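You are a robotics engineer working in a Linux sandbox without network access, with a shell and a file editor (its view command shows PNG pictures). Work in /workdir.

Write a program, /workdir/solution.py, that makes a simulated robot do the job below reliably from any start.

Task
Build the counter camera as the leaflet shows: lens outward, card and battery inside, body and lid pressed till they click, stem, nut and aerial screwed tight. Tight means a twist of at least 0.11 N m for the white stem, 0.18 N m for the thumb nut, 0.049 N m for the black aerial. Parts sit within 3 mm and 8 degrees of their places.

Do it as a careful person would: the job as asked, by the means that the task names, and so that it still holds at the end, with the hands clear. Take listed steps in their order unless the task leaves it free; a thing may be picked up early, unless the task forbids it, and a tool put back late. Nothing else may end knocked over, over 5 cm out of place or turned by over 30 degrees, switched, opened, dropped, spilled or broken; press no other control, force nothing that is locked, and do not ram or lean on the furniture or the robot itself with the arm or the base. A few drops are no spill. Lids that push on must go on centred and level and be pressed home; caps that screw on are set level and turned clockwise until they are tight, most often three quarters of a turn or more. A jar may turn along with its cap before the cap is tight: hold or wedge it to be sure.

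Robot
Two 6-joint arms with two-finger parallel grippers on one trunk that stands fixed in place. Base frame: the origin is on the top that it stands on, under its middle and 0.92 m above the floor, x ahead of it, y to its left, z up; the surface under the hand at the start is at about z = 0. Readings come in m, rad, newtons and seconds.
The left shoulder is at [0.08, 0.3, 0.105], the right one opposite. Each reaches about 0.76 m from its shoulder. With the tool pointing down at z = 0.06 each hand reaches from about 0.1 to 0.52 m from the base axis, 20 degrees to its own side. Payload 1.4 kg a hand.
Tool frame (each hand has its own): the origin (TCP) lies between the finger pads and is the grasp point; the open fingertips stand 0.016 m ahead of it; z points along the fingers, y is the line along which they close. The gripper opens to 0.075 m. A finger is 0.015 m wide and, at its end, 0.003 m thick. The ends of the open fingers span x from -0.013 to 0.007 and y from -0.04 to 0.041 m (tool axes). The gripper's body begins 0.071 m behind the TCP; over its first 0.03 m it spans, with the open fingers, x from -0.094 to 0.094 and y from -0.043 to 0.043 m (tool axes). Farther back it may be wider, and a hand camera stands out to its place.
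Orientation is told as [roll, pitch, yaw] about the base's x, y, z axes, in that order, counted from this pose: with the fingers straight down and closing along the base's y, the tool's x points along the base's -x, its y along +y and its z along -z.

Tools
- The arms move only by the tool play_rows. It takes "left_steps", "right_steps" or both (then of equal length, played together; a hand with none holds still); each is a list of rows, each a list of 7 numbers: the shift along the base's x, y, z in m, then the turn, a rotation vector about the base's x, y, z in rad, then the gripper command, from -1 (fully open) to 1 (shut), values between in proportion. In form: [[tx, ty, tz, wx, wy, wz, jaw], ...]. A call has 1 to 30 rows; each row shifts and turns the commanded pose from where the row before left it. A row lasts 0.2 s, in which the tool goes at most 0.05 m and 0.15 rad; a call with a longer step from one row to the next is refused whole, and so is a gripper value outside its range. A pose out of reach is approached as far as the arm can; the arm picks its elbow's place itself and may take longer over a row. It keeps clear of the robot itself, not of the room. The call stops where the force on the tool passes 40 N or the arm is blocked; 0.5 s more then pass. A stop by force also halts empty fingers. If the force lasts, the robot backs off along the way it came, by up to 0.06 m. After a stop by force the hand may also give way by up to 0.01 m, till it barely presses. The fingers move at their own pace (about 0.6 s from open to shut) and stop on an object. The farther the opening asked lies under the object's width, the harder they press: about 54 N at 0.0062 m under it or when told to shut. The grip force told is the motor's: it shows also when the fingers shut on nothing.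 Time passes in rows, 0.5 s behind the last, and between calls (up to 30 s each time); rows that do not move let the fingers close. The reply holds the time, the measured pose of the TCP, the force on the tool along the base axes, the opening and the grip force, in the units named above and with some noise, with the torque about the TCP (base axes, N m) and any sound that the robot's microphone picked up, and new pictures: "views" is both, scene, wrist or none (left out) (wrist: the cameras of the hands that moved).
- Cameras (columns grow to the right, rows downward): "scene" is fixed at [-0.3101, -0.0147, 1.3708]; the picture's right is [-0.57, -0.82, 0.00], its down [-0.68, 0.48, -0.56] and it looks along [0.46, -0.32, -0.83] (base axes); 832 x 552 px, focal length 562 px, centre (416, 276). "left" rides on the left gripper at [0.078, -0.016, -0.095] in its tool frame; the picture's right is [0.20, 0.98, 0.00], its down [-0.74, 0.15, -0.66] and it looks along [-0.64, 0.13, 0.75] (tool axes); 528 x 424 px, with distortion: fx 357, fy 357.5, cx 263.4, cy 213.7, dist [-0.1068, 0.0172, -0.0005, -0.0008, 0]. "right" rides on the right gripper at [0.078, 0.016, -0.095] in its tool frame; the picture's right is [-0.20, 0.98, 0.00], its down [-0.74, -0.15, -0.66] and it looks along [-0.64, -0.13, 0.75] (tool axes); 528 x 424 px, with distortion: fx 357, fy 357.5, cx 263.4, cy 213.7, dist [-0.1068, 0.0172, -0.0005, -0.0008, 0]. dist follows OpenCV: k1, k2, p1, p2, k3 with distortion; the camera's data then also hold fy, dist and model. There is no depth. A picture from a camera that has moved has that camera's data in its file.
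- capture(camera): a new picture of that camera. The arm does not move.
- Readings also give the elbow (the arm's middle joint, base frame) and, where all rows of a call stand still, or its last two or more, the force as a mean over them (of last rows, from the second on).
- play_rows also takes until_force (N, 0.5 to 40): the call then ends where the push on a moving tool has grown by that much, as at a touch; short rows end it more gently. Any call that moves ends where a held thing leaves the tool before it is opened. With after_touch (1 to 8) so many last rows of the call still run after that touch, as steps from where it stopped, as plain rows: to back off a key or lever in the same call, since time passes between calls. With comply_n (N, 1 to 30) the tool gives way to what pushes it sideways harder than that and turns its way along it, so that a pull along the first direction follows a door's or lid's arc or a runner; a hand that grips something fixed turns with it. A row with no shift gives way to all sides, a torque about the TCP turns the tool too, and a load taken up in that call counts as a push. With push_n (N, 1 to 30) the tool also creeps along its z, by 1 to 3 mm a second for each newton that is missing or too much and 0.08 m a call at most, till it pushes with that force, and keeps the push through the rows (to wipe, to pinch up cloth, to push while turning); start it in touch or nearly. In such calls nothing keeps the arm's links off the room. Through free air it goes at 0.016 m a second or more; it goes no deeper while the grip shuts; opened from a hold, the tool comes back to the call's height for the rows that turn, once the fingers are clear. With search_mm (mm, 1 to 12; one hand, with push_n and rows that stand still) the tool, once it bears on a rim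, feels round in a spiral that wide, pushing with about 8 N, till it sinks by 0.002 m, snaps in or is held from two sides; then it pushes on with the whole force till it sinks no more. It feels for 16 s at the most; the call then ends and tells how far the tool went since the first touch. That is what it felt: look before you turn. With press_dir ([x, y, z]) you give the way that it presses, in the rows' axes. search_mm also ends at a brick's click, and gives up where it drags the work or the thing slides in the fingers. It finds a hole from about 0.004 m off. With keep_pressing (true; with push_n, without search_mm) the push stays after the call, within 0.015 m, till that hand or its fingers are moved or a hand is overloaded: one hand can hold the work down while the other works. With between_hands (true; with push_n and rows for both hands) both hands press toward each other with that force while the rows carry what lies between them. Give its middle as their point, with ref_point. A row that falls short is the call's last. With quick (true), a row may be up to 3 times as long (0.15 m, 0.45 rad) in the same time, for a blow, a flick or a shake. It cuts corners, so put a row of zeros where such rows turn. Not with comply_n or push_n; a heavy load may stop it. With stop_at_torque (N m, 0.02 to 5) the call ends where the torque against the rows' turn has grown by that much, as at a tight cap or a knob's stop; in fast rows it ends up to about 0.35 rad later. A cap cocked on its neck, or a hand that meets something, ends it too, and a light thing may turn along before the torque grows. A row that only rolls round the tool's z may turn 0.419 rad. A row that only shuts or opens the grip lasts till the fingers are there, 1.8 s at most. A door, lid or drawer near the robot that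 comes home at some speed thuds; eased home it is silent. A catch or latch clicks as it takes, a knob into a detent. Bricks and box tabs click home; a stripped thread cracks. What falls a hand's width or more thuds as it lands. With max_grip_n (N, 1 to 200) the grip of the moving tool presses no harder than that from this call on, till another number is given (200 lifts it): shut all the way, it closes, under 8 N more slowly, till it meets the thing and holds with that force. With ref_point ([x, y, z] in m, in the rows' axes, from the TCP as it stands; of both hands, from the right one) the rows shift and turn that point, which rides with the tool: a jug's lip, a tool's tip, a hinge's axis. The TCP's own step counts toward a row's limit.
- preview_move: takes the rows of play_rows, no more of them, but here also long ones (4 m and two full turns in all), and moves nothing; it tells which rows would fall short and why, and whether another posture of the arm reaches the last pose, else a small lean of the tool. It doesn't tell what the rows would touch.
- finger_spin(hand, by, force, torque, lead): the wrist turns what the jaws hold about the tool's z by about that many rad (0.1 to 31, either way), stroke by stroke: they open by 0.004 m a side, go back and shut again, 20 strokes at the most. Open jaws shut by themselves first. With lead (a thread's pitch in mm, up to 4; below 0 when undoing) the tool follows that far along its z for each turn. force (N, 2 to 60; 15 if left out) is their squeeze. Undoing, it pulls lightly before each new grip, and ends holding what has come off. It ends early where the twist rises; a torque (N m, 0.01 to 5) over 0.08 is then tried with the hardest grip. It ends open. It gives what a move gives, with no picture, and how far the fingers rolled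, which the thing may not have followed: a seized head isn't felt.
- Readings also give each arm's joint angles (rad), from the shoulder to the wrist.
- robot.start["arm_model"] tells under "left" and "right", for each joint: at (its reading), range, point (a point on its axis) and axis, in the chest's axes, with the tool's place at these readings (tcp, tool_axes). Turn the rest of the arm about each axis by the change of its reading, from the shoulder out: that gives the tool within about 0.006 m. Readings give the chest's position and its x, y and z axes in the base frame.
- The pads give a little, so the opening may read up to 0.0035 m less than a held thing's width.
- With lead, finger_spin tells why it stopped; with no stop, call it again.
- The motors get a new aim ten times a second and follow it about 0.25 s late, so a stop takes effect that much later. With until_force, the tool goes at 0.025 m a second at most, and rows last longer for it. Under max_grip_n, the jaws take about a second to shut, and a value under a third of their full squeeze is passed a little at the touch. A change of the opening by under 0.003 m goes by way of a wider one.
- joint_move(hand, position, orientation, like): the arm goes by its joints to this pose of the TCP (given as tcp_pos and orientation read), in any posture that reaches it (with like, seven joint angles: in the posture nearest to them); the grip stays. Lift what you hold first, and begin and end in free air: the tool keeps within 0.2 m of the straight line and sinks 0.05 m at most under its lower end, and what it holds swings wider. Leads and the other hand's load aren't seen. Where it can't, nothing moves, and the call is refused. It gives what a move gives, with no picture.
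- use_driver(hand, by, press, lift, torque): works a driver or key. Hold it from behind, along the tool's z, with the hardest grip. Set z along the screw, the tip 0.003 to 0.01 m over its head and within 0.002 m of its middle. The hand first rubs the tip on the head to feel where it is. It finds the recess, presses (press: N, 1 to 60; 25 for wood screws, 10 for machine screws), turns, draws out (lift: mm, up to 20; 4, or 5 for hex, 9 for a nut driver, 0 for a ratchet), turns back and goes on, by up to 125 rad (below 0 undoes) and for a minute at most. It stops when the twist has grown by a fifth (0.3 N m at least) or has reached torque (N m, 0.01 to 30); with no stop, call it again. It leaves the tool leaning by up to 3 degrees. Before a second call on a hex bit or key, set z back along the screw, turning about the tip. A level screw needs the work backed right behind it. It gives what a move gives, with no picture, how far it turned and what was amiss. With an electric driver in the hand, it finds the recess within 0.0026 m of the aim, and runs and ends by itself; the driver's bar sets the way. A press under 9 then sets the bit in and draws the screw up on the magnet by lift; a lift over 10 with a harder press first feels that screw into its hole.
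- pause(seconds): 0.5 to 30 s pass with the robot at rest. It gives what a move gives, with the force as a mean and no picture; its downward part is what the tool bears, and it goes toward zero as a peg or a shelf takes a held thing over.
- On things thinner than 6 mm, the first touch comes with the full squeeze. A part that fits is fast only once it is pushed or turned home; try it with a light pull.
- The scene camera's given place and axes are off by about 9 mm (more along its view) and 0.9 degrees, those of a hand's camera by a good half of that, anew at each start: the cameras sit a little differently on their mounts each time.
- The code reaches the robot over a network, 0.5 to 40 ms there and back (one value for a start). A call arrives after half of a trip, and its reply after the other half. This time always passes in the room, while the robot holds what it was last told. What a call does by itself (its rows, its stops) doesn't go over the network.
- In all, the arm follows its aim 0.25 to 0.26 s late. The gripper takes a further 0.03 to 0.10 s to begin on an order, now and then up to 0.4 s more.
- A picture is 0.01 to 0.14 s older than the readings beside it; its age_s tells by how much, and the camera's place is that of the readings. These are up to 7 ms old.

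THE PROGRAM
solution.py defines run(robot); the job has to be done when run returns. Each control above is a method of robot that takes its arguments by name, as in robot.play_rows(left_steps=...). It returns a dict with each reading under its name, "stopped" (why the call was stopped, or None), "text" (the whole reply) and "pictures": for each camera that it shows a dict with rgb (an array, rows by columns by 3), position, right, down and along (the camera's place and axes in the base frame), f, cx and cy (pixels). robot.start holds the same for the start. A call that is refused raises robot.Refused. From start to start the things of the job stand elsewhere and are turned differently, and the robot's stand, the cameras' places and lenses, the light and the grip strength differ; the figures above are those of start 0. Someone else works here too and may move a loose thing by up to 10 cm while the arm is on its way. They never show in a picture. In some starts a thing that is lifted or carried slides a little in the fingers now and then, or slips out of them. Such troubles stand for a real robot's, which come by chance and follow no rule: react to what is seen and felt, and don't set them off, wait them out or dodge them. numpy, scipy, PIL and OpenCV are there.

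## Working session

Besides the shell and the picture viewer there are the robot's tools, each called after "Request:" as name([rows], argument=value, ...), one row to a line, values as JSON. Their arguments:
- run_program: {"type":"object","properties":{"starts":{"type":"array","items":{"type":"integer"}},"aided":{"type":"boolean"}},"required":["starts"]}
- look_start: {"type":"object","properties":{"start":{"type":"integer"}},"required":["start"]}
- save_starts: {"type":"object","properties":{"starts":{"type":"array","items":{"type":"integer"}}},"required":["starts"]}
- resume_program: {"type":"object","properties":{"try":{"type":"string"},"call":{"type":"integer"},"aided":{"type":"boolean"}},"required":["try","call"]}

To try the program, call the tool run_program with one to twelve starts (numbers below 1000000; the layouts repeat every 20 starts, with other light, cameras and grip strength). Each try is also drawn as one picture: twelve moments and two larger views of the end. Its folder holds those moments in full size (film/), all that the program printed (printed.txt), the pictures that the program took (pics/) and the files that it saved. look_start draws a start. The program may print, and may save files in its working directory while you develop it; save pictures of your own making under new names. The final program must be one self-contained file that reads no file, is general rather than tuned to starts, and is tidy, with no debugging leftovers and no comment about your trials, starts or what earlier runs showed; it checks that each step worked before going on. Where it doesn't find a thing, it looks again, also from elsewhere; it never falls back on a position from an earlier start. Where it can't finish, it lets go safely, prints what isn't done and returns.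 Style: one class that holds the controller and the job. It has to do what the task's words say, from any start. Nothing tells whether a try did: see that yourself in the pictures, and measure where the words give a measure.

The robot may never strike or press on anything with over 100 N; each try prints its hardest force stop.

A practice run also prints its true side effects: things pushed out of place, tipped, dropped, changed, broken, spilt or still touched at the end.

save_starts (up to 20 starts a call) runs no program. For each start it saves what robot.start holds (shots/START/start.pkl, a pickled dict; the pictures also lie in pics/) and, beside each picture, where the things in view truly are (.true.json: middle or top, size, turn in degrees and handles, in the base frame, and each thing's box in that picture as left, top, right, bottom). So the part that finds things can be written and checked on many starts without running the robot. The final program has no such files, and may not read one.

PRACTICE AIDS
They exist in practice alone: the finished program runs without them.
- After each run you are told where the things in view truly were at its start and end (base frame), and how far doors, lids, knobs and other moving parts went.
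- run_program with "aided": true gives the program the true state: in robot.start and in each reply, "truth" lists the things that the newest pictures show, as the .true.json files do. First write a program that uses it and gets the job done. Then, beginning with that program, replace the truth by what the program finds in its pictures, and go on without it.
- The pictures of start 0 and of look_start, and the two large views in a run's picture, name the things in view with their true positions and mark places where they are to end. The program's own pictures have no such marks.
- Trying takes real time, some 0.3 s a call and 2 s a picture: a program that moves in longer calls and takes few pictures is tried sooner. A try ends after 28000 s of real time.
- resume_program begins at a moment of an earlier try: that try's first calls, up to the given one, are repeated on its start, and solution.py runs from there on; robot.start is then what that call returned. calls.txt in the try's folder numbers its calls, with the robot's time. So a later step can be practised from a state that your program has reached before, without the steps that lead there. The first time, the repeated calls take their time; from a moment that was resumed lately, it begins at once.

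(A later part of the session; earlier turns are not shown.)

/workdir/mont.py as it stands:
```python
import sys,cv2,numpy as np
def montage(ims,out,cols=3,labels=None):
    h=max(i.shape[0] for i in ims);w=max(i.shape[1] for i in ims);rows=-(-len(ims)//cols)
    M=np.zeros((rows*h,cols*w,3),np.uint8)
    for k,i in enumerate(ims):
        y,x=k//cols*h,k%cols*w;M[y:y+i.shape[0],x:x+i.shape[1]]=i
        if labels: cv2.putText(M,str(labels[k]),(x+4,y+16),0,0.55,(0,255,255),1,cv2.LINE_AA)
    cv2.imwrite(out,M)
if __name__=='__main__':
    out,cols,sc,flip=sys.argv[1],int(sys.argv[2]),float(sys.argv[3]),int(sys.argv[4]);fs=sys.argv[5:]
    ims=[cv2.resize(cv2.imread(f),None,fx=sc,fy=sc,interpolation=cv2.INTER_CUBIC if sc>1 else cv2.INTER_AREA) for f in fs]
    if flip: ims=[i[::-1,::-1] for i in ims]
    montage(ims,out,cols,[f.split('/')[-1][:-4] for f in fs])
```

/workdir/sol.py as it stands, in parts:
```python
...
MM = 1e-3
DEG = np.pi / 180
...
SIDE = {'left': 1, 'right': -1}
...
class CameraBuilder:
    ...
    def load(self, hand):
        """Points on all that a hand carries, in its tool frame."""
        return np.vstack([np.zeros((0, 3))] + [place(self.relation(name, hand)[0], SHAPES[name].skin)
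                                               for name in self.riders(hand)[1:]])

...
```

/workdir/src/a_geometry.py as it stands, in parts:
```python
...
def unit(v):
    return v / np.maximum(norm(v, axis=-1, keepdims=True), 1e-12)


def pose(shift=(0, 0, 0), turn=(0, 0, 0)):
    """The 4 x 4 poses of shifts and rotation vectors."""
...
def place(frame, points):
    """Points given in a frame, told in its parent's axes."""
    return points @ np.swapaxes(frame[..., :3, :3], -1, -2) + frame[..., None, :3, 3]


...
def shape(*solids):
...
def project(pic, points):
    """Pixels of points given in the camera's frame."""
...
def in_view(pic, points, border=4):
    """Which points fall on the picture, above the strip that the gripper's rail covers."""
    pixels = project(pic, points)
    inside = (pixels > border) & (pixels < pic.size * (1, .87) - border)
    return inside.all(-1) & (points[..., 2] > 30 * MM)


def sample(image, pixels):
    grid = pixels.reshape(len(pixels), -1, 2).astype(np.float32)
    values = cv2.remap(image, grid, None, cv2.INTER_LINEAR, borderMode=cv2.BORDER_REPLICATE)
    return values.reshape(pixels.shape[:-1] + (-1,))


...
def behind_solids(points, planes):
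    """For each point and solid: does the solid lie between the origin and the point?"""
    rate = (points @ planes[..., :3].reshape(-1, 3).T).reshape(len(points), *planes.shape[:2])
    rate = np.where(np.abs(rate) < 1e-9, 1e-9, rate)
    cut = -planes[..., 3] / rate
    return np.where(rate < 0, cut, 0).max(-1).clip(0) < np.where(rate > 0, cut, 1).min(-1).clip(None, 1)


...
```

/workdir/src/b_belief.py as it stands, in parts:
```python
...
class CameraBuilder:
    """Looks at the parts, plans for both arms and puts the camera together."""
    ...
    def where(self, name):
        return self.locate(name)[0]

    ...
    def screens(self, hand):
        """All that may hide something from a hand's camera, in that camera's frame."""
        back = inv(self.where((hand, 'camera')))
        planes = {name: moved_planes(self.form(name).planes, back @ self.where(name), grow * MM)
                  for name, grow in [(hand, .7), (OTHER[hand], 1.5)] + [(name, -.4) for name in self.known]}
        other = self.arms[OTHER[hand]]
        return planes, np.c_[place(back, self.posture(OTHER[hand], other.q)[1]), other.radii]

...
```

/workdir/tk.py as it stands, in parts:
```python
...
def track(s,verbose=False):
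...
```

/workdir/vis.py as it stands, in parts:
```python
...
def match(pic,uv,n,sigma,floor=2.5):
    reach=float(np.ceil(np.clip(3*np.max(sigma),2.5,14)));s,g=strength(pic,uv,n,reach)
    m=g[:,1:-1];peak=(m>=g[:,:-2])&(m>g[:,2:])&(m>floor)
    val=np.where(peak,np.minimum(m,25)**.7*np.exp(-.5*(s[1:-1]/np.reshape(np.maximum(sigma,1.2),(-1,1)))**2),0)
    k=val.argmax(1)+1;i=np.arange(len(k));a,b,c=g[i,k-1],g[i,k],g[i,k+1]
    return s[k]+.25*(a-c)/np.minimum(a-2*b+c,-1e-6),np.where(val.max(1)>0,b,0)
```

Request:
resume_program(try="012_start12", call=664, aided=true)

```text
start 12: the program ran to its end; ended at 964 s after 191 calls; force stops 0; side effects: cam lid is still touched; picture: runs/014_start12/film.png
truly, at the start (base frame, m): round black foot middle [0.33, 0.012, 0.017], turned -70.0 degrees; grey arm middle [0.361, 0.221, 0.015], turned 174.0 degrees; red memory card middle [0.158, -0.07, 0.024], turned -90.0 degrees; white stem middle [0.46, 0.243, 0.059], turned -87.0 degrees; thumb nut middle [0.217, 0.156, 0.008], turned -98.0 degrees; white camera body middle [0.471, -0.118, 0.036], turned 97.0 degrees; grey lid middle [0.151, 0.081, 0.012], turned 180.0 degrees; black aerial middle [0.463, 0.183, 0.052], turned -87.0 degrees; blue parts board middle [0.376, 0.209, 0.01], turned -87.0 degrees; green tray middle [0.527, -0.387, 0.008], turned -90.0 degrees; small green bag middle [0.298, -0.47, 0.049], its own corners [[0.194, -0.388, 0.049], [0.184, -0.538, 0.049], [0.384, -0.551, 0.048], [0.394, -0.401, 0.048]], 100% lying open; small red bag middle [0.296, -0.467, 0.045], its own corners [[0.187, -0.392, 0.044], [0.186, -0.542, 0.045], [0.386, -0.542, 0.044], [0.387, -0.392, 0.044]], 100% lying open; small red bag middle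 [0.297, -0.469, 0.041], its own corners [[0.187, -0.394, 0.041], [0.188, -0.544, 0.041], [0.388, -0.544, 0.04], [0.387, -0.394, 0.04]], 100% lying open; small blue bag middle [0.294, -0.468, 0.037], its own corners [[0.185, -0.394, 0.037], [0.185, -0.544, 0.036], [0.385, -0.543, 0.036], [0.385, -0.393, 0.036]], 100% lying open; small red bag middle [0.293, -0.465, 0.033], its own corners [[0.178, -0.399, 0.032], [0.189, -0.548, 0.032], [0.389, -0.533, 0.032], [0.377, -0.384, 0.032]], 100% lying open; small red bag middle [0.294, -0.481, 0.051], its own corners [[0.19, -0.398, 0.051], [0.179, -0.547, 0.051], [0.379, -0.562, 0.05], [0.389, -0.412, 0.051]], 100% lying open
truly, at the end (base frame, m): round black foot middle [0.33, 0.012, 0.017], turned -70.0 degrees; grey arm middle [0.319, 0.054, 0.104], turned -165.0 degrees; red memory card middle [0.312, 0.08, 0.166], turned -165.0 degrees; orange battery middle [0.306, 0.101, 0.154], turned 15.0 degrees; white stem middle [0.33, 0.012, 0.073], turned -100.0 degrees; thumb nut middle [0.33, 0.012, 0.119], turned -120.0 degrees; white camera body middle [0.31, 0.085, 0.139], turned -165.0 degrees; grey lid middle [0.313, 0.085, 0.195], turned -165.0 degrees; black aerial middle [0.463, 0.183, 0.052], turned -87.0 degrees; blue parts block middle [0.184, -0.07, 0.01], turned -90.0 degrees; blue parts board middle [0.376, 0.209, 0.01], turned -87.0 degrees; camera leaflet middle [0.624, -0.078, 0.133], turned -90.0 degrees; spares drawer middle [0.042, 0.09, -0.092], slid to 0.0 (shut 0.0, open 0.25)
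truly, parts that move: spares drawer slides from 0 (shut) to 250 (open) mm: 0 at the start, 0 to 0 on the way, 0 at the end
```

```bash
cd /workdir; grep "^F\|^---\|heard" runs/014_start12/log.txt | cut -c1-230
```

```text
--- ramp [-0. -0. -1.]
F [ 0.  0. -3.] read [0.0, 0.5, 3.9] [0.0, 0.08, 0.0] dq [ 1.9  2.2 -0.4  0.5  0.3 -1. ] body [0.311, 0.085, 0.139] 0 lid [0.308, 0.093, 0.177] foot 0
F [ 0.  0. -6.] read [-0.9, 1.0, 6.0] [0.0, 0.1, 0.02] dq [ 0.2  1.7  2.9 -2.4  0.4 -0.7] body [0.311, 0.085, 0.139] 0 lid [0.308, 0.093, 0.177] foot 0
F [ 0.  0. -9.] read [-0.3, 0.8, 9.1] [-0.01, 0.11, -0.04] dq [ 1.5  5.   0.5  0.7  2.1 -0.2] body [0.311, 0.085, 0.139] 0 lid [0.309, 0.093, 0.176] foot 0
F [  0.   0. -12.] read [-0.9, 2.0, 11.7] [-0.05, 0.13, -0.07] dq [ 2.6  3.4  4.  -1.2  2.2 -0.1] body [0.311, 0.085, 0.139] 0 lid [0.309, 0.093, 0.176] foot 0
F [0. 0. 0.] read [-0.8, 0.2, -0.2] [-0.03, -0.03, -0.02] dq [-0.6  6.7 -7.4  5.9 -3.7 -3.1] body [0.311, 0.085, 0.139] 0 lid [0.309, 0.093, 0.177] foot 0
--- ramp [0. 0. 1.]
F [0. 0. 3.] read [-0.3, -0.6, -0.9] [0.07, -0.03, -0.02] dq [-1.3  3.2 -9.5  5.9 -4.9 -2.5] body [0.311, 0.085, 0.14] 0 lid [0.309, 0.093, 0.178] foot 0
F [0. 0. 5.] read [-0.8, 0.6, -2.4] [0.03, -0.03, 0.02] dq [ -1.   -1.  -11.6   6.6  -4.5  -4.3] body [0.311, 0.085, 0.142] 0 lid [0.308, 0.093, 0.18] foot 0
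F [0. 0. 0.] read [0.0, -0.2, 0.4] [0.0, 0.0, 0.0] dq [-0.8  3.1 -7.3  7.4 -1.2 -6.8] body [0.311, 0.085, 0.14] 0 lid [0.308, 0.094, 0.178] foot 0
--- ramp [-0. -0. -1.]
#697 t856 play_r l n2 [307.1  93.8 177.7] F[-2.  0.  2.] M-0.04 w55.6 g41  heard: snap
F [ 0.  0. -3.] read [-0.5, 1.5, 2.8] [-0.07, 0.06, -0.03] dq [ 0.7  2.5 -0.9  2.3 -2.1 -4.1] body [0.311, 0.085, 0.139] 0 lid [0.308, 0.094, 0.177] foot 0
F [0. 0. 0.] read [-1.0, 0.0, -0.2] [0.01, 0.01, -0.06] dq [ 1.4  2.1 -2.5  2.6 -1.5 -3. ] body [0.311, 0.085, 0.139] 0 lid [0.308, 0.094, 0.177] foot 0
--- ramp [-1.  -0.3 -0. ]
F [-1.9 -0.5 -0. ] read [0.6, 0.6, 1.0] [0.05, -0.06, -0.06] dq [ 3.1  2.5 -3.7  3.7 -5.1 -1.5] body [0.311, 0.085, 0.139] 0 lid [0.308, 0.094, 0.177] foot 0
F [-2.9 -0.8 -0. ] read [1.1, 1.6, -0.2] [0.11, -0.16, 0.04] dq [ 2.4  3.9 -5.2  5.2 -7.  -2.5] body [0.311, 0.085, 0.139] 0 lid [0.308, 0.094, 0.177] foot 0
F [-3.9 -1.  -0. ] read [1.8, 2.3, 1.4] [0.09, -0.09, 0.05] dq [ 5.2  2.5 -3.6  2.9 -4.1  0.4] body [0.31, 0.085, 0.139] 0 lid [0.308, 0.093, 0.177] foot 0
F [-4.8 -1.3 -0. ] read [2.9, 2.7, 1.7] [0.19, -0.13, 0.03] dq [ 5.3  1.  -1.6  0.6 -5.1  2.9] body [0.31, 0.085, 0.139] 0 lid [0.308, 0.093, 0.177] foot 0
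F [-5.8 -1.5 -0.1] read [2.7, 1.9, -0.2] [0.19, -0.25, 0.11] dq [ 4.4  0.8 -1.  -0.1 -8.3  2.3] body [0.31, 0.085, 0.139] 0 lid [0.308, 0.094, 0.177] foot 0
#718 t870 play_r l n2 [305.4  91.8 178.4] F[ 2.  2. -0.] M0.15 w55.6 g40  heard: pop
F [-6.8 -1.8 -0.1] read [2.4, 1.0, -1.1] [0.17, -0.23, 0.16] dq [ 5.6 -1.9  2.5 -2.3 -9.5  5.5] body [0.31, 0.085, 0.139] 0 lid [0.308, 0.093, 0.177] foot 0
F [0. 0. 0.] read [-0.9, 1.6, -0.1] [-0.02, 0.02, 0.02] dq [ 0.1  0.7 -0.2  0.8 -3.5 -1.1] body [0.31, 0.085, 0.139] 0 lid [0.308, 0.093, 0.177] foot 0
--- ramp [-0. -0. -1.]
F [ 0.  0. -3.] read [-2.0, 0.7, 2.6] [-0.03, 0.0, 0.03] dq [ 3.   1.6 -0.4  2.  -0.8 -0.3] body [0.31, 0.085, 0.139] 0 lid [0.308, 0.093, 0.177] foot 0
F [ 0.  0. -6.] read [-1.3, 1.7, 4.9] [-0.04, 0.04, 0.0] dq [ 2.4  4.3 -0.5  2.2 -1.2 -1. ] body [0.31, 0.085, 0.139] 0 lid [0.308, 0.093, 0.177] foot 0
F [ 0.  0. -9.] read [-1.3, 1.4, 7.1] [-0.06, 0.03, -0.01] dq [ 1.9  7.5 -1.8  3.5 -1.7 -0.8] body [0.31, 0.085, 0.139] 0 lid [0.308, 0.093, 0.176] foot 0
F [  0.   0. -12.] read [-1.2, 1.9, 12.4] [-0.07, 0.04, -0.03] dq [1.2 5.8 1.6 1.7 0.3 2. ] body [0.311, 0.085, 0.139] 0 lid [0.308, 0.093, 0.176] foot 0
F [0. 0. 0.] read [-2.1, 0.5, -3.3] [-0.03, -0.05, 0.01] dq [ 2.2  3.2 -2.7  2.2 -1.8 -0.8] body [0.311, 0.085, 0.139] 0 lid [0.308, 0.093, 0.177] foot 0
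--- ramp [0. 0. 1.]
F [0. 0. 3.] read [-0.7, 0.9, -1.5] [0.05, 0.02, 0.02] dq [ -1.6   3.6 -14.   12.4  -5.   -6.9] body [0.31, 0.085, 0.142] 0 lid [0.308, 0.093, 0.179] foot 0
F [0. 0. 5.] read [-0.1, 0.5, -2.7] [0.05, 0.03, 0.01] dq [ -0.9  -2.8 -14.6  11.9  -5.6  -7.8] body [0.31, 0.085, 0.143] 0 lid [0.308, 0.094, 0.181] foot 0
F [0. 0. 0.] read [0.0, 0.2, 1.3] [0.04, 0.02, 0.0] dq [-2.5  2.7 -6.7  7.8 -5.5 -6.6] body [0.31, 0.085, 0.14] 0 lid [0.308, 0.094, 0.178] foot 0
--- ramp [-0. -0. -1.]
#748 t892 play_r l n2 [306.8  93.6 177.8] F[0. 1. 6.] M-0.05 w55.6 g41  heard: snap
F [ 0.  0. -3.] read [0.0, 1.4, 2.3] [-0.03, 0.01, -0.02] dq [ 1.2  4.  -3.   5.2 -5.2 -6.1] body [0.31, 0.085, 0.139] 0 lid [0.308, 0.094, 0.177] foot 0
F [0. 0. 0.] read [0.2, 0.7, 1.3] [-0.01, 0.03, 0.01] dq [ 0.5  1.  -2.1  3.4 -3.4 -5.4] body [0.31, 0.085, 0.139] 0 lid [0.308, 0.094, 0.177] foot 0
--- ramp [ 0.3 -1.   0. ]
F [ 0.5 -1.9  0. ] read [0.6, 1.3, 0.0] [0.02, 0.0, 0.01] dq [ 2.1  1.9 -2.3  2.5 -4.9 -3.9] body [0.31, 0.085, 0.139] 0 lid [0.308, 0.093, 0.177] foot 0
F [ 0.8 -2.9  0. ] read [-1.4, 1.0, -1.8] [0.06, -0.08, 0.03] dq [ 1.9  5.4 -6.   4.9 -6.  -4.9] body [0.31, 0.085, 0.139] 0 lid [0.308, 0.093, 0.177] foot 0
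F [ 1.  -3.9  0. ] read [0.1, 1.8, -0.5] [0.09, -0.05, 0.08] dq [ 2.2  5.5 -6.3  3.8 -8.  -5.7] body [0.31, 0.085, 0.139] 0 lid [0.308, 0.093, 0.177] foot 0
#763 t901 play_r l n1 [306.8  91.3 180.1] F[1. 1. 0.] M0.09 w55.6 g41  heard: pop
F [ 1.3 -4.8  0. ] read [-0.2, 2.4, -0.1] [0.04, -0.04, 0.05] dq [ -0.2   4.3  -9.3   4.6 -15.6  -6.3] body [0.31, 0.085, 0.139] 0 lid [0.308, 0.093, 0.178] foot 0
F [0. 0. 0.] read [-0.7, 0.3, -0.5] [-0.01, 0.01, 0.0] dq [-0.6  2.1 -6.6  6.  -5.9 -5.9] body [0.31, 0.085, 0.139] 0 lid [0.308, 0.093, 0.178] foot 0
--- ramp [-0. -0. -1.]
F [ 0.  0. -3.] read [0.5, -0.1, 3.7] [0.05, 0.08, 0.01] dq [ 1.5  1.2 -3.8  3.8 -3.5 -4.1] body [0.31, 0.085, 0.139] 0 lid [0.308, 0.093, 0.178] foot 0
F [ 0.  0. -6.] read [-1.0, 0.9, 6.4] [0.02, 0.11, -0.01] dq [-1.2  0.6  0.2  1.2 -4.5 -3.3] body [0.31, 0.085, 0.139] 0 lid [0.308, 0.093, 0.178] foot 0
F [ 0.  0. -9.] read [-2.0, 2.8, 9.4] [0.01, 0.1, -0.03] dq [-3.1  1.6  0.8  1.3 -5.1 -2.9] body [0.31, 0.085, 0.139] 0 lid [0.308, 0.093, 0.178] foot 0
F [  0.   0. -12.] read [-0.8, 0.7, 12.3] [-0.01, 0.1, -0.05] dq [-0.7  1.7  1.4  0.9 -2.1 -2.8] body [0.31, 0.085, 0.139] 0 lid [0.309, 0.093, 0.178] foot 0
F [0. 0. 0.] read [-0.8, 1.0, -0.7] [0.04, 0.02, -0.01] dq [-2.3 -0.2 -3.7  2.2 -6.6 -2.8] body [0.31, 0.085, 0.139] 0 lid [0.308, 0.093, 0.178] foot 0
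--- ramp [0. 0. 1.]
F [0. 0. 3.] read [0.0, 0.0, -1.3] [-0.02, 0.0, -0.05] dq [  1.8  -1.1 -12.6   6.5  -2.7  -0.8] body [0.31, 0.085, 0.139] 0 lid [0.309, 0.093, 0.181] foot 0
F [0. 0. 5.] read [0.6, -0.5, -0.3] [0.06, 0.01, -0.03] dq [  1.7  -6.7 -19.1  -0.4  -4.2  -3.7] body [0.31, 0.085, 0.139] 0 lid [0.31, 0.092, 0.185] foot 0
F [0. 0. 0.] read [-0.6, 0.8, 1.3] [0.02, 0.1, -0.02] dq [  2.1  -2.6 -16.9  -0.   -4.2  -4.2] body [0.31, 0.085, 0.139] 0 lid [0.311, 0.092, 0.183] foot 0
--- ramp [-0. -0. -1.]
F [ 0.  0. -3.] read [-1.1, 0.4, 5.6] [0.13, 0.19, 0.02] dq [  1.5  -1.7 -15.8   0.1  -3.3  -1.4] body [0.31, 0.085, 0.139] 0 lid [0.311, 0.092, 0.183] foot 0
F [ 0.  0. -6.] read [-0.4, 0.0, 7.1] [0.16, 0.29, -0.01] dq [  0.9  -3.7 -11.   -4.1  -1.3   1. ] body [0.31, 0.085, 0.139] 0 lid [0.311, 0.092, 0.183] foot 0
F [ 0.  0. -9.] read [-0.4, 1.0, 13.0] [0.23, 0.39, 0.0] dq [ 1.9 -4.  -8.9 -5.  -2.5  1.5] body [0.31, 0.085, 0.139] 0 lid [0.311, 0.092, 0.183] foot 0
F [  0.   0. -12.] read [-0.9, 0.4, 13.3] [0.22, 0.49, -0.04] dq [ 3.2 -1.5 -8.1 -7.   2.1 12.7] body [0.31, 0.085, 0.139] 0 lid [0.311, 0.092, 0.183] foot 0
F [0. 0. 0.] read [1.0, 0.5, 1.9] [0.03, 0.07, 0.0] dq [  1.1  -3.3 -14.   -4.9  -7.    4.3] body [0.31, 0.085, 0.139] 0 lid [0.311, 0.091, 0.183] foot 0
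--- ramp [0. 0. 1.]
F [0. 0. 2.] read [-0.9, 0.4, -0.5] [-0.01, 0.03, 0.0] dq [  3.3  -3.  -16.   -4.1  -6.2  -1. ] body [0.31, 0.085, 0.139] 0 lid [0.311, 0.091, 0.183] foot 0
F [0. 0. 4.] read [0.5, 0.2, -0.9] [0.03, -0.03, 0.0] dq [  2.1  -5.  -22.4  -3.   -9.2  -3.2] body [0.31, 0.085, 0.139] 0 lid [0.311, 0.09, 0.185] foot 0
F [0. 0. 6.] read [0.9, -0.2, -0.9] [0.0, 0.02, 0.0] dq [  1.8 -10.6 -30.9  -2.2 -13.   -4.7] body [0.31, 0.085, 0.139] 0 lid [0.311, 0.089, 0.19] foot 0
F [0. 0. 8.] read [0.3, -0.1, -1.5] [0.01, -0.02, -0.01] dq [  1.4 -14.5 -38.4   0.2 -13.5  -4.7] body [0.31, 0.085, 0.139] 0 lid [0.311, 0.089, 0.193] foot 0
F [ 0.  0. 10.] read [0.0, -0.5, -0.2] [0.01, 0.04, 0.01] dq [  1.7 -25.7 -49.  -12.  -23.9  -3.6] body [0.31, 0.085, 0.139] 0 lid [0.313, 0.085, 0.202] foot 0
F [ 0.  0. 12.] read [0.1, 0.4, -0.4] [0.02, 0.01, -0.02] dq [  1.5 -34.1 -56.4 -15.5 -32.9  -5.8] body [0.31, 0.085, 0.139] 0 lid [0.313, 0.083, 0.208] foot 0
F [0. 0. 0.] read [-0.3, 1.1, 7.5] [0.16, 0.26, -0.02] dq [  4.3 -24.4 -26.  -17.2 -13.9   3.7] body [0.31, 0.085, 0.139] 0 lid [0.312, 0.087, 0.195] foot 0
--- ramp [-0. -0. -1.]
F [ 0.  0. -3.] read [-2.2, 0.5, 9.3] [0.18, 0.28, 0.0] dq [  2.6 -22.3 -25.7 -18.9 -14.4   7.6] body [0.31, 0.085, 0.139] 0 lid [0.312, 0.087, 0.195] foot 0
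#832 t948 play_r l n2 [310.5  87.9 193.6] F[-2.  1. 12.] M-0.02 w55.6 g41  heard: pop
F [ 0.  0. -6.] read [-1.7, 1.0, 12.4] [0.17, 0.27, -0.01] dq [  1.8 -20.9 -23.  -19.8 -13.    9.6] body [0.31, 0.085, 0.139] 1 lid [0.312, 0.087, 0.194] foot 0
#835 t951 play_r l n3 [311.4  86.4 195.6] F[1. 0. 6.] M0.02 w55.6 g41  heard: snap
F [0. 0. 0.] read [-0.7, 0.2, 6.6] [0.07, 0.17, 0.01] dq [  0.4 -18.8 -30.5 -17.7 -20.    4.6] body [0.31, 0.085, 0.139] 0 lid [0.312, 0.086, 0.195] foot 0
--- ramp [0. 0. 1.]
F [0. 0. 3.] read [-0.2, 0.5, 2.7] [0.04, 0.07, 0.0] dq [  1.  -18.  -32.5 -18.2 -21.3   5. ] body [0.31, 0.085, 0.139] 0 lid [0.313, 0.086, 0.195] foot 0
F [0. 0. 5.] read [0.4, 0.1, 1.0] [-0.02, 0.0, -0.02] dq [  2.2 -18.8 -33.5 -17.8 -22.   -0.7] body [0.31, 0.085, 0.139] 0 lid [0.313, 0.086, 0.195] foot 0
F [0. 0. 0.] read [-1.8, 0.8, 6.0] [0.04, 0.23, -0.03] dq [  2.7 -19.3 -29.5 -18.6 -19.8   2.5] body [0.31, 0.085, 0.139] 0 lid [0.312, 0.086, 0.195] foot 0
--- ramp [-0. -0. -1.]
F [ 0.  0. -3.] read [-0.3, 1.4, 9.1] [0.16, 0.27, 0.0] dq [  0.7 -18.3 -28.1 -18.8 -20.9   1.7] body [0.31, 0.085, 0.139] 0 lid [0.312, 0.086, 0.195] foot 0
#850 t960 play_r l n2 [311.1  87.  193.7] F[-2.  1. 12.] M-0.01 w55.6 g41  heard: pop
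F [ 0.  0. -6.] read [-1.9, 1.2, 15.7] [0.21, 0.44, -0.04] dq [ -0.4 -17.9 -25.7 -19.9 -19.1   5.7] body [0.31, 0.085, 0.139] 1 lid [0.312, 0.086, 0.194] foot 0
#853 t963 play_r l n3 [311.9  85.9 195.5] F[ 1. -0.  8.] M0.05 w55.6 g40  heard: snap
F [0. 0. 0.] read [-0.2, 0.7, 6.1] [0.08, 0.24, 0.0] dq [  0.3 -12.  -37.  -13.6 -20.3   5.9] body [0.31, 0.085, 0.139] 0 lid [0.313, 0.085, 0.195] foot 0
```

```bash
cd /workdir; export OMP_NUM_THREADS=1; cat > kj.py <<'E'
from devx import *
import glob
np.set_printoptions(precision=2)
c=CameraBuilder(Record(start=pickle.load(open('shots/12/start.pkl','rb'))))
for f in sorted(glob.glob('runs/0*/lag.txt')):
  free=set()
  for l in open(f.replace('lag','log')):
    m=re.match(r'#(\d+) t\d+ play_r .* g(\d+) ',l)
    if m and int(m[2])<3:free.add(int(m[1]))
  for hh in SIDE:
    D=[];last=None
    for l in open(f):
        w=l.split()
        if len(w)<22 or w[1]!=hh:continue
        v=np.array(w[4:],float);n=int(w[0])
        if last is not None and n in free and w[2]=='0' and not('011' in f and n>643):D.append(np.r_[v[:6]-v[6:12],v[6:12]-last[6:12],v[:6]-last[:6],int(w[3])])
        last=v
    D=np.array(D)
    if len(D)<30:continue
    print(f,hh,len(D))
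    for k in range(6):
        e,mv,dc=D[:,k]*1e3,D[:,6+k]*1e3,D[:,12+k]*1e3
        s=''
        for lo,hi in[(-9999,-60),(-60,-8),(-8,8),(8,60),(60,9999)]:
            m=(dc>lo)&(dc<=hi);s+='  %3d: %5.1f±%4.1f'%(m.sum(),e[m].mean() if m.any() else 0,e[m].std() if m.any() else 0)
        print('  ',k,s)
E
python3 kj.py
```

```text
runs/008_start12/lag.txt left 30
   0     3:  -2.3± 2.0    0:   0.0± 0.0   23:  -0.1± 1.4    0:   0.0± 0.0    4:   1.2± 2.6
   1     3:  -3.1± 0.9    0:   0.0± 0.0   23:   0.1± 3.7    0:   0.0± 0.0    4:   3.4± 2.3
   2     9:  -6.0± 3.5    1:   2.7± 0.0   11:   3.0± 6.3    1:   6.6± 0.0    8:   2.7± 2.5
   3     8:  -5.3± 2.9    2:  -4.9± 0.3   10:  -2.6± 4.3    2:   2.7± 1.9    8:   4.1± 3.1
   4     4:  -5.1± 1.6    0:   0.0± 0.0   24:  -1.7± 1.7    1:  -1.4± 0.0    1:   4.7± 0.0
   5     4:  -4.0± 2.1    1:  -3.0± 0.0   23:  -0.4± 2.3    0:   0.0± 0.0    2:  -0.8± 7.7
runs/009_start12/lag.txt left 89
   0    23:  -2.0± 3.0    1:  -3.3± 0.0   60:  -0.6± 2.5    1:  -0.4± 0.0    4:   2.5± 1.8
   1     5:  -0.4± 7.3    1: -12.7± 0.0   73:  -2.7± 3.5    6:   3.4± 4.5    4:   3.1± 3.2
   2     6:   2.1± 5.4    3:   2.0± 6.5   69:   1.2± 5.4    3:   9.4± 3.0    8:   3.7± 4.3
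   3     9:  -7.1± 5.8   22:   1.0± 5.1   47:  -0.5± 4.7    4:   1.3± 3.9    7:   0.0± 4.9
   4     7:  -6.4± 4.2    1:  -7.6± 0.0   58:   1.7± 4.7    3:   2.8± 0.8   20:   2.1± 3.0
   5     7: -10.7± 8.7    5: -15.5± 2.4   45:  -5.6± 9.2   10:  -7.6± 3.0   22:   0.8± 5.6
runs/009_start8/lag.txt left 83
   0    23:  -1.2± 2.3    2:  -4.5± 1.5   54:  -0.4± 3.3    0:   0.0± 0.0    4:   2.6± 1.6
   1    21:  -1.0± 2.3    7:  -4.7± 2.7   48:   0.5± 4.2    1:   7.6± 0.0    6:   5.7± 4.7
   2     5:  -5.7± 5.1    3:  -3.8± 4.9   43:   0.1± 5.0    8:   2.0± 2.1   24:   0.7± 2.7
   3     6:  -4.9± 3.7   19:  -1.2± 2.0   50:  -2.3± 3.3    2:   2.0± 0.9    6:   1.5± 1.9
   4     3:  -5.0± 2.1    3:  -4.5± 1.8   75:   0.3± 3.8    0:   0.0± 0.0    2:   2.0± 3.5
   5     4:  -6.6± 5.3    4: -12.1± 6.9   42:  -3.6± 5.7   10:  -4.9± 6.6   23:   0.1± 5.1
runs/010_start12/lag.txt left 95
   0    10:   2.9± 2.0   18:   1.1± 2.8   62:   0.8± 4.0    2:   2.5± 1.4    3:  -3.3± 2.6
   1     2:  -4.0± 4.2    2:  -0.4± 0.8   84:   2.7± 5.4    4:   5.3± 4.2    3:   4.3± 5.0
   2     5:  -3.3±11.1    3:  -9.2± 6.4   78: -14.4±13.7    4:   3.1± 6.0    5:   4.3±10.5
   3     9:  -7.5±10.1   21:  11.7±11.2   49:  13.0±14.6    4:   6.0± 3.7   12:   4.6± 5.5
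   4     3:  -0.7± 1.2    1:   8.0± 0.0   57:   2.1± 4.9    5:  10.2± 2.1   29:   3.5± 3.7
   5     4:  -1.2± 6.4    0:   0.0± 0.0   57:  -0.4± 7.0    2:   4.2± 3.0   32:   3.5± 6.2
runs/012_start12/lag.txt left 57
   0     2:  -4.5± 4.0    2:  -2.2± 0.4   37:  -1.8± 2.5    1:  -0.1± 0.0   15:  -1.5± 2.3
   1     2:  -3.4± 2.4    5:  -0.2± 6.1   39:   1.0± 8.0    6:   3.2± 2.4    5:   2.0± 8.6
   2     7:  -2.2±10.4    4:  -8.1± 4.6   33:   0.8± 5.2    9:  12.9±15.2    4:   6.2± 6.8
   3     4:  -2.2± 3.8    9:  -4.7± 5.6   34:   5.4± 6.2    4:   3.1± 3.4    6:   7.2± 4.2
   4     2:  -0.3± 3.6    1:  -1.8± 0.0   36:  -1.7± 5.0    3:   0.6± 1.7   15:   1.6± 3.1
   5     2:  -1.8± 0.5    1:   5.9± 0.0   36:   0.2± 4.4    1:  -7.4± 0.0   17:   3.2± 4.5
```

```bash
cd /workdir; ls -t v | head -60 | tr '\n' ' '; ls pics | head; cat rect.py
```

```text
a.png b.png c.png ortho3.png ortho2.png ortho1.png ortho0.png s0crop.png scenes4.png scenes3.png scenes2.png scenes1.png scenes0.png from tk import *
from mont import montage
V=pickle.load(open('/tmp/va.pkl','rb'))+pickle.load(open('/tmp/vb.pkl','rb'))
def lens(d):return Record(focal=np.array([d['f'],d['fy']]),centre=np.array([d['cx'],d['cy']]),dist=d['dist'],size=np.array([528,424]))
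def rect(k,o,u,v,ur,vr,sel,sc=9,gain=1):
    us=np.arange(*ur,1/sc);vs=np.arange(vr[1],vr[0],-1/sc);G=(np.array(o)+us[None,:,None]*u+vs[:,None,None]*v)*MM;acc=0;n=0
    for w in V:
        if k not in w.M:continue
        M=w.M[k];eye=inv(M)[:3,3]-np.array(o)*MM
        if not sel(unit(eye),norm(eye)):continue
        P=place(M,G.reshape(-1,3));L=lens(w.data);C=P.reshape(G.shape)[::len(vs)//6,::len(us)//6].reshape(-1,3)
        if in_view(L,C).mean()<.9 or behind_solids(C,np.vstack([p for q,p in w.screens[0].items() if q!=k])).any(1).mean()>.1:continue
        im=sample(w.data['rgb'].astype(np.float32),project(L,P).reshape(*G.shape[:2],2));acc=acc+np.log(im+10)/norm(eye)**3;n+=1/norm(eye)**3
    im=acc/n;lo,hi=np.percentile(im,[.5,99.5]);im=((im-lo)/(hi-lo)*255).clip(0,255).astype(np.uint8)[...,::-1].copy()
    for a in range(int(np.ceil(ur[0]/5)*5),ur[1],5):x=int((a-ur[0])*sc);cv2.line(im,(x,0),(x,10),(0,255,255));cv2.putText(im,str(a),(x-8,24),0,.4,(0,255,255))
    for a in range(int(np.ceil(vr[0]/5)*5),vr[1],5):y=int((vr[1]-a)*sc);cv2.line(im,(0,y),(10,y),(0,255,255));cv2.putText(im,str(a),(12,y+4),0,.4,(0,255,255))
    return im
if __name__=='__main__':
    ims=[rect('body',(0,0,67),X,Y,(-32,32),(-38,42),lambda e,d:e[2]>.6 and d<.26,8),rect('body',(0,0,61),X,Y,(-32,32),(-38,42),lambda e,d:e[2]>.5 and d<.26,8),
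      rect('arm',(0,0,13.6),X,Y,(-32,32),(-62,18),lambda e,d:e[2]>.6 and d<.3,8),
      rect('body',(28,0,0),Y,Z,(-44,44),(-10,80),lambda e,d:e[0]>.55 and e[2]<.7,5.8),rect('body',(0,38.3,0),X,Z,(-44,44),(-10,80),lambda e,d:e[1]>.55 and e[2]<.7,5.8),rect('body',(0,-33,0),X,Z,(-44,44),(-10,80),lambda e,d:e[1]<-.55 and e[2]<.7,5.8)]
    montage(ims,'v/a.png',3)
```

```bash
cd /workdir; export OMP_NUM_THREADS=1; ls /tmp/*.pkl; cat > mkv.py <<'E'
from tk import *
for s in map(int,sys.argv[1:]):
    c,V,tr,t=track(s)
    for v in V:v.pic.rgb=v.pic.rgb.copy();v.fits={k:Record(good=f.good,frame=f.frame,quality=f.quality,count=f.count) for k,f in v.fits.items()}
    pickle.dump((V,tr,{k:c.where(k) for k in tr}),open(f'/workdir/v/V{s}.pkl','wb'));print(s,len(V),t,list(tr))
E
(python3 mkv.py 0 8 9 &  python3 mkv.py 12 16 23; wait); ls runs/004* runs/003* | head -30
```

```text
/tmp/va.pkl
/tmp/vb.pkl
12 90 25.746140480041504 ['foot', 'arm', 'card', 'stem', 'nut', 'body', 'lid', 'aerial', 'board', 'battery', 'block']
16 77 19.857559204101562 ['foot', 'card', 'battery', 'stem', 'nut', 'body', 'lid', 'aerial', 'block', 'board']
23 90 22.63473081588745 ['foot', 'arm', 'card', 'battery', 'stem', 'nut', 'body', 'lid', 'aerial', 'board', 'block']
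0 90 24.298747777938843 ['foot', 'arm', 'card', 'battery', 'stem', 'nut', 'body', 'lid', 'aerial', 'board', 'block']
8 90 23.637202501296997 ['foot', 'card', 'battery', 'stem', 'nut', 'body', 'lid', 'aerial', 'board', 'block']
9 90 21.32732844352722 ['foot', 'card', 'battery', 'stem', 'nut', 'body', 'lid', 'aerial', 'board', 'block']
runs/003_start0:
calls.txt
film
film.png
log.pkl
pics
printed.txt
solution.py

runs/004_start0:
calls.txt
film
film.png
log.pkl
pics
printed.txt
rec.pkl
solution.py

runs/004_start1:
calls.txt
film
film.png
log.pkl
pics
printed.txt
rec.pkl
solution.py

runs/004_start8:
```

```bash
cd /workdir; export OMP_NUM_THREADS=1; cat > leaf.py <<'E'
from tk import *
from mont import montage
V,tr,bel=pickle.load(open('v/V0.pkl','rb'))
L=pickle.load(open('runs/005_start0/log.pkl','rb'))
t=[o for n,k,r in L for o in r.get('truth',[]) if o['name']=='camera leaflet'][0];print(t)
F=pose([t['centre'][0],t['centre'][1],0],Z*np.radians(t['yaw']))@pose(-96.5*MM*Y,63*DEG*X)
us=np.arange(-210,210,.3);vs=np.arange(297,0,-.3);G=(us[None,:,None]*X+vs[:,None,None]*Y)*MM
best=np.zeros(G.shape[:2]);out=np.zeros(G.shape[:2]+(3,))
for w in V:
    M=inv(w.C)@F;P=place(M,G.reshape(-1,3));ok=in_view(w.pic,P)
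    if ok.mean()<.1:continue
    sub=P.reshape(G.shape)[::10,::10];hid=behind_solids(sub.reshape(-1,3),np.vstack(list(w.screens[0].values()))).any(1).reshape(sub.shape[:2])
    hid=cv2.resize(cv2.dilate(hid.astype(np.uint8),np.ones((5,5))),G.shape[1::-1])>0
    sc=(ok*np.abs(unit(P)@M[:3,2])/norm(P,axis=1)**2).reshape(G.shape[:2])*~hid
    im=sample(w.pic.rgb.astype(np.float32),project(w.pic,P).reshape(*G.shape[:2],2));m=sc>best;out[m]=im[m];best[m]=sc[m]
cv2.imwrite('v/a.png',out[...,::-1].clip(0,255).astype(np.uint8));print(best.max())
E
python3 leaf.py; ls runs/003_start0/pics
```

```text
{'name': 'camera leaflet', 'centre': [0.606, -0.047, 0.133], 'size': [0.42, 0.193, 0.265], 'yaw': -87.0, 'tilt': 0, 'foot_top_z': [0.0, 0.265]}
18.88594780806338
000_left.json
000_left.png
000_right.json
000_right.png
000_scene.json
000_scene.png
002_right.json
002_right.png
003_right.json
003_right.png
004_right.json
004_right.png
006_right.json
006_right.png
007_right.json
007_right.png
008_right.json
008_right.png
011_right.json
011_right.png
012_right.json
012_right.png
013_right.json
013_right.png
015_right.json
015_right.png
016_right.json
016_right.png
017_right.json
017_right.png
019_right.json
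019_right.png
020_right.json
020_right.png
021_right.json
021_right.png
025_left.json
025_left.png
028_left.json
028_left.png
029_left.json
029_left.png
031_left.json
031_left.png
032_left.json
032_left.png
```

View /workdir/v/a.png

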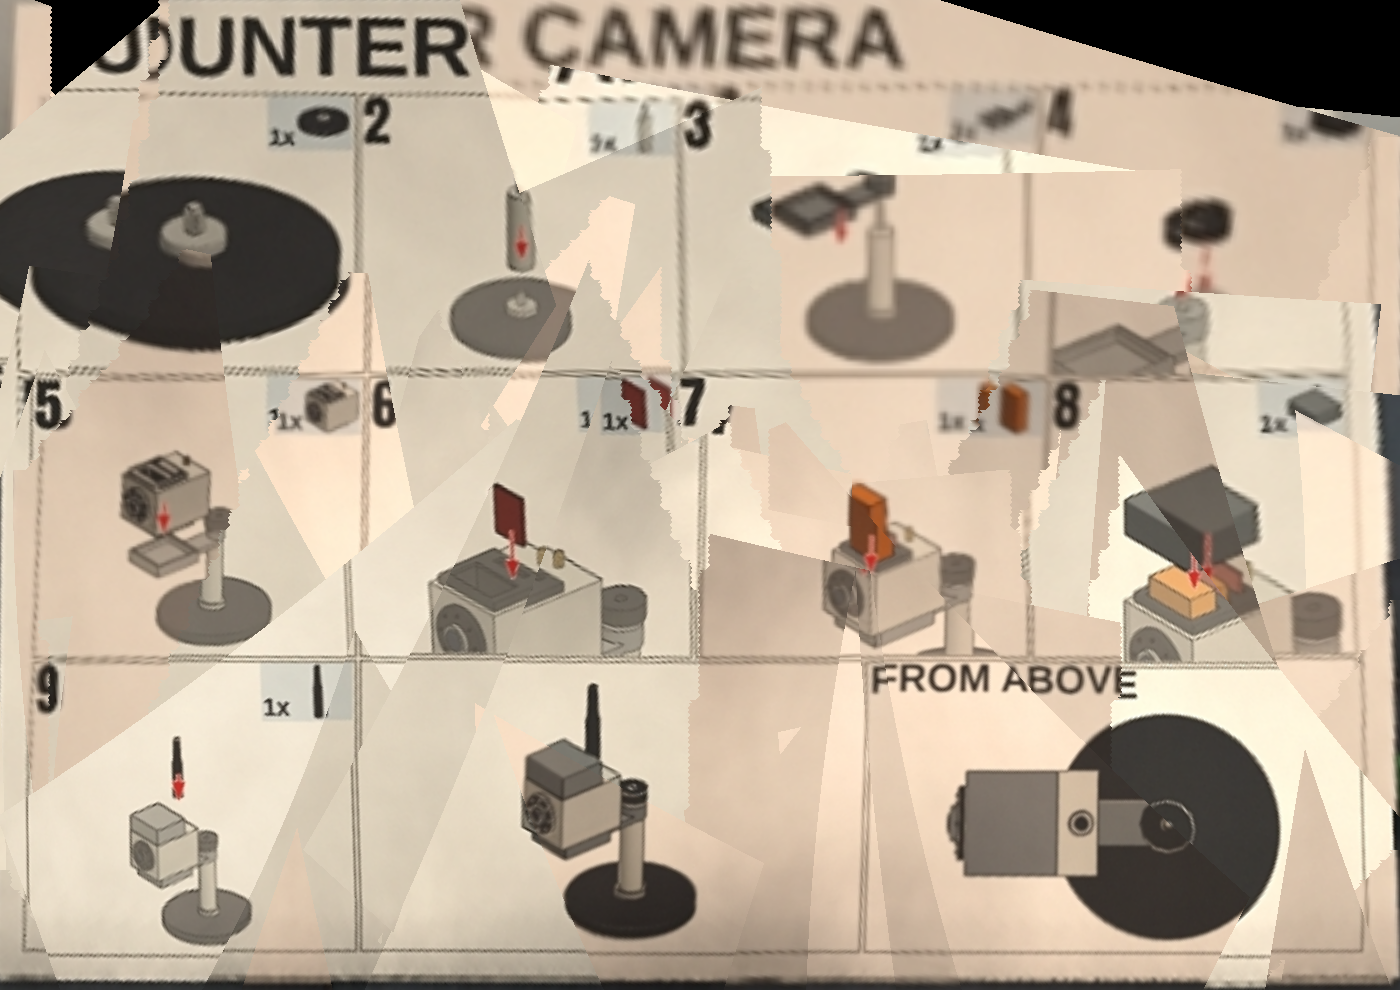

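```bash
cd /workdir; export OMP_NUM_THREADS=1; python3 mont.py v/a.png 5 0.6 1 $(for s in 0 1 2 3 4 5 6 7 8 9 10 11 12 13 14 15 16 17 18 19; do echo shots/$s/pics/000_left.png; done); cat > t3.py <<'E'
from devx import *
from mont import montage
ims=[]
for s in range(20):
    st=pickle.load(open(f'shots/{s}/start.pkl','rb'));p=st['pictures']['scene']
    R=np.array([p['right'],p['down'],p['along']]);xs=np.arange(.70,.0,-.0022);ys=np.arange(.55,-.45,-.0022)
    G=np.stack(np.broadcast_arrays(xs[:,None],ys[None],.01),-1);P=(G-p['position'])@R.T
    uv=P[...,:2]/P[...,2:]*p['f']+(p['cx'],p['cy']);ims.append(cv2.remap(p['rgb'][...,::-1].copy(),uv.astype(np.float32),None,cv2.INTER_CUBIC))
montage(ims,'v/b.png',4,list(range(20)))
E
python3 t3.py
```

```text
(no output)
```

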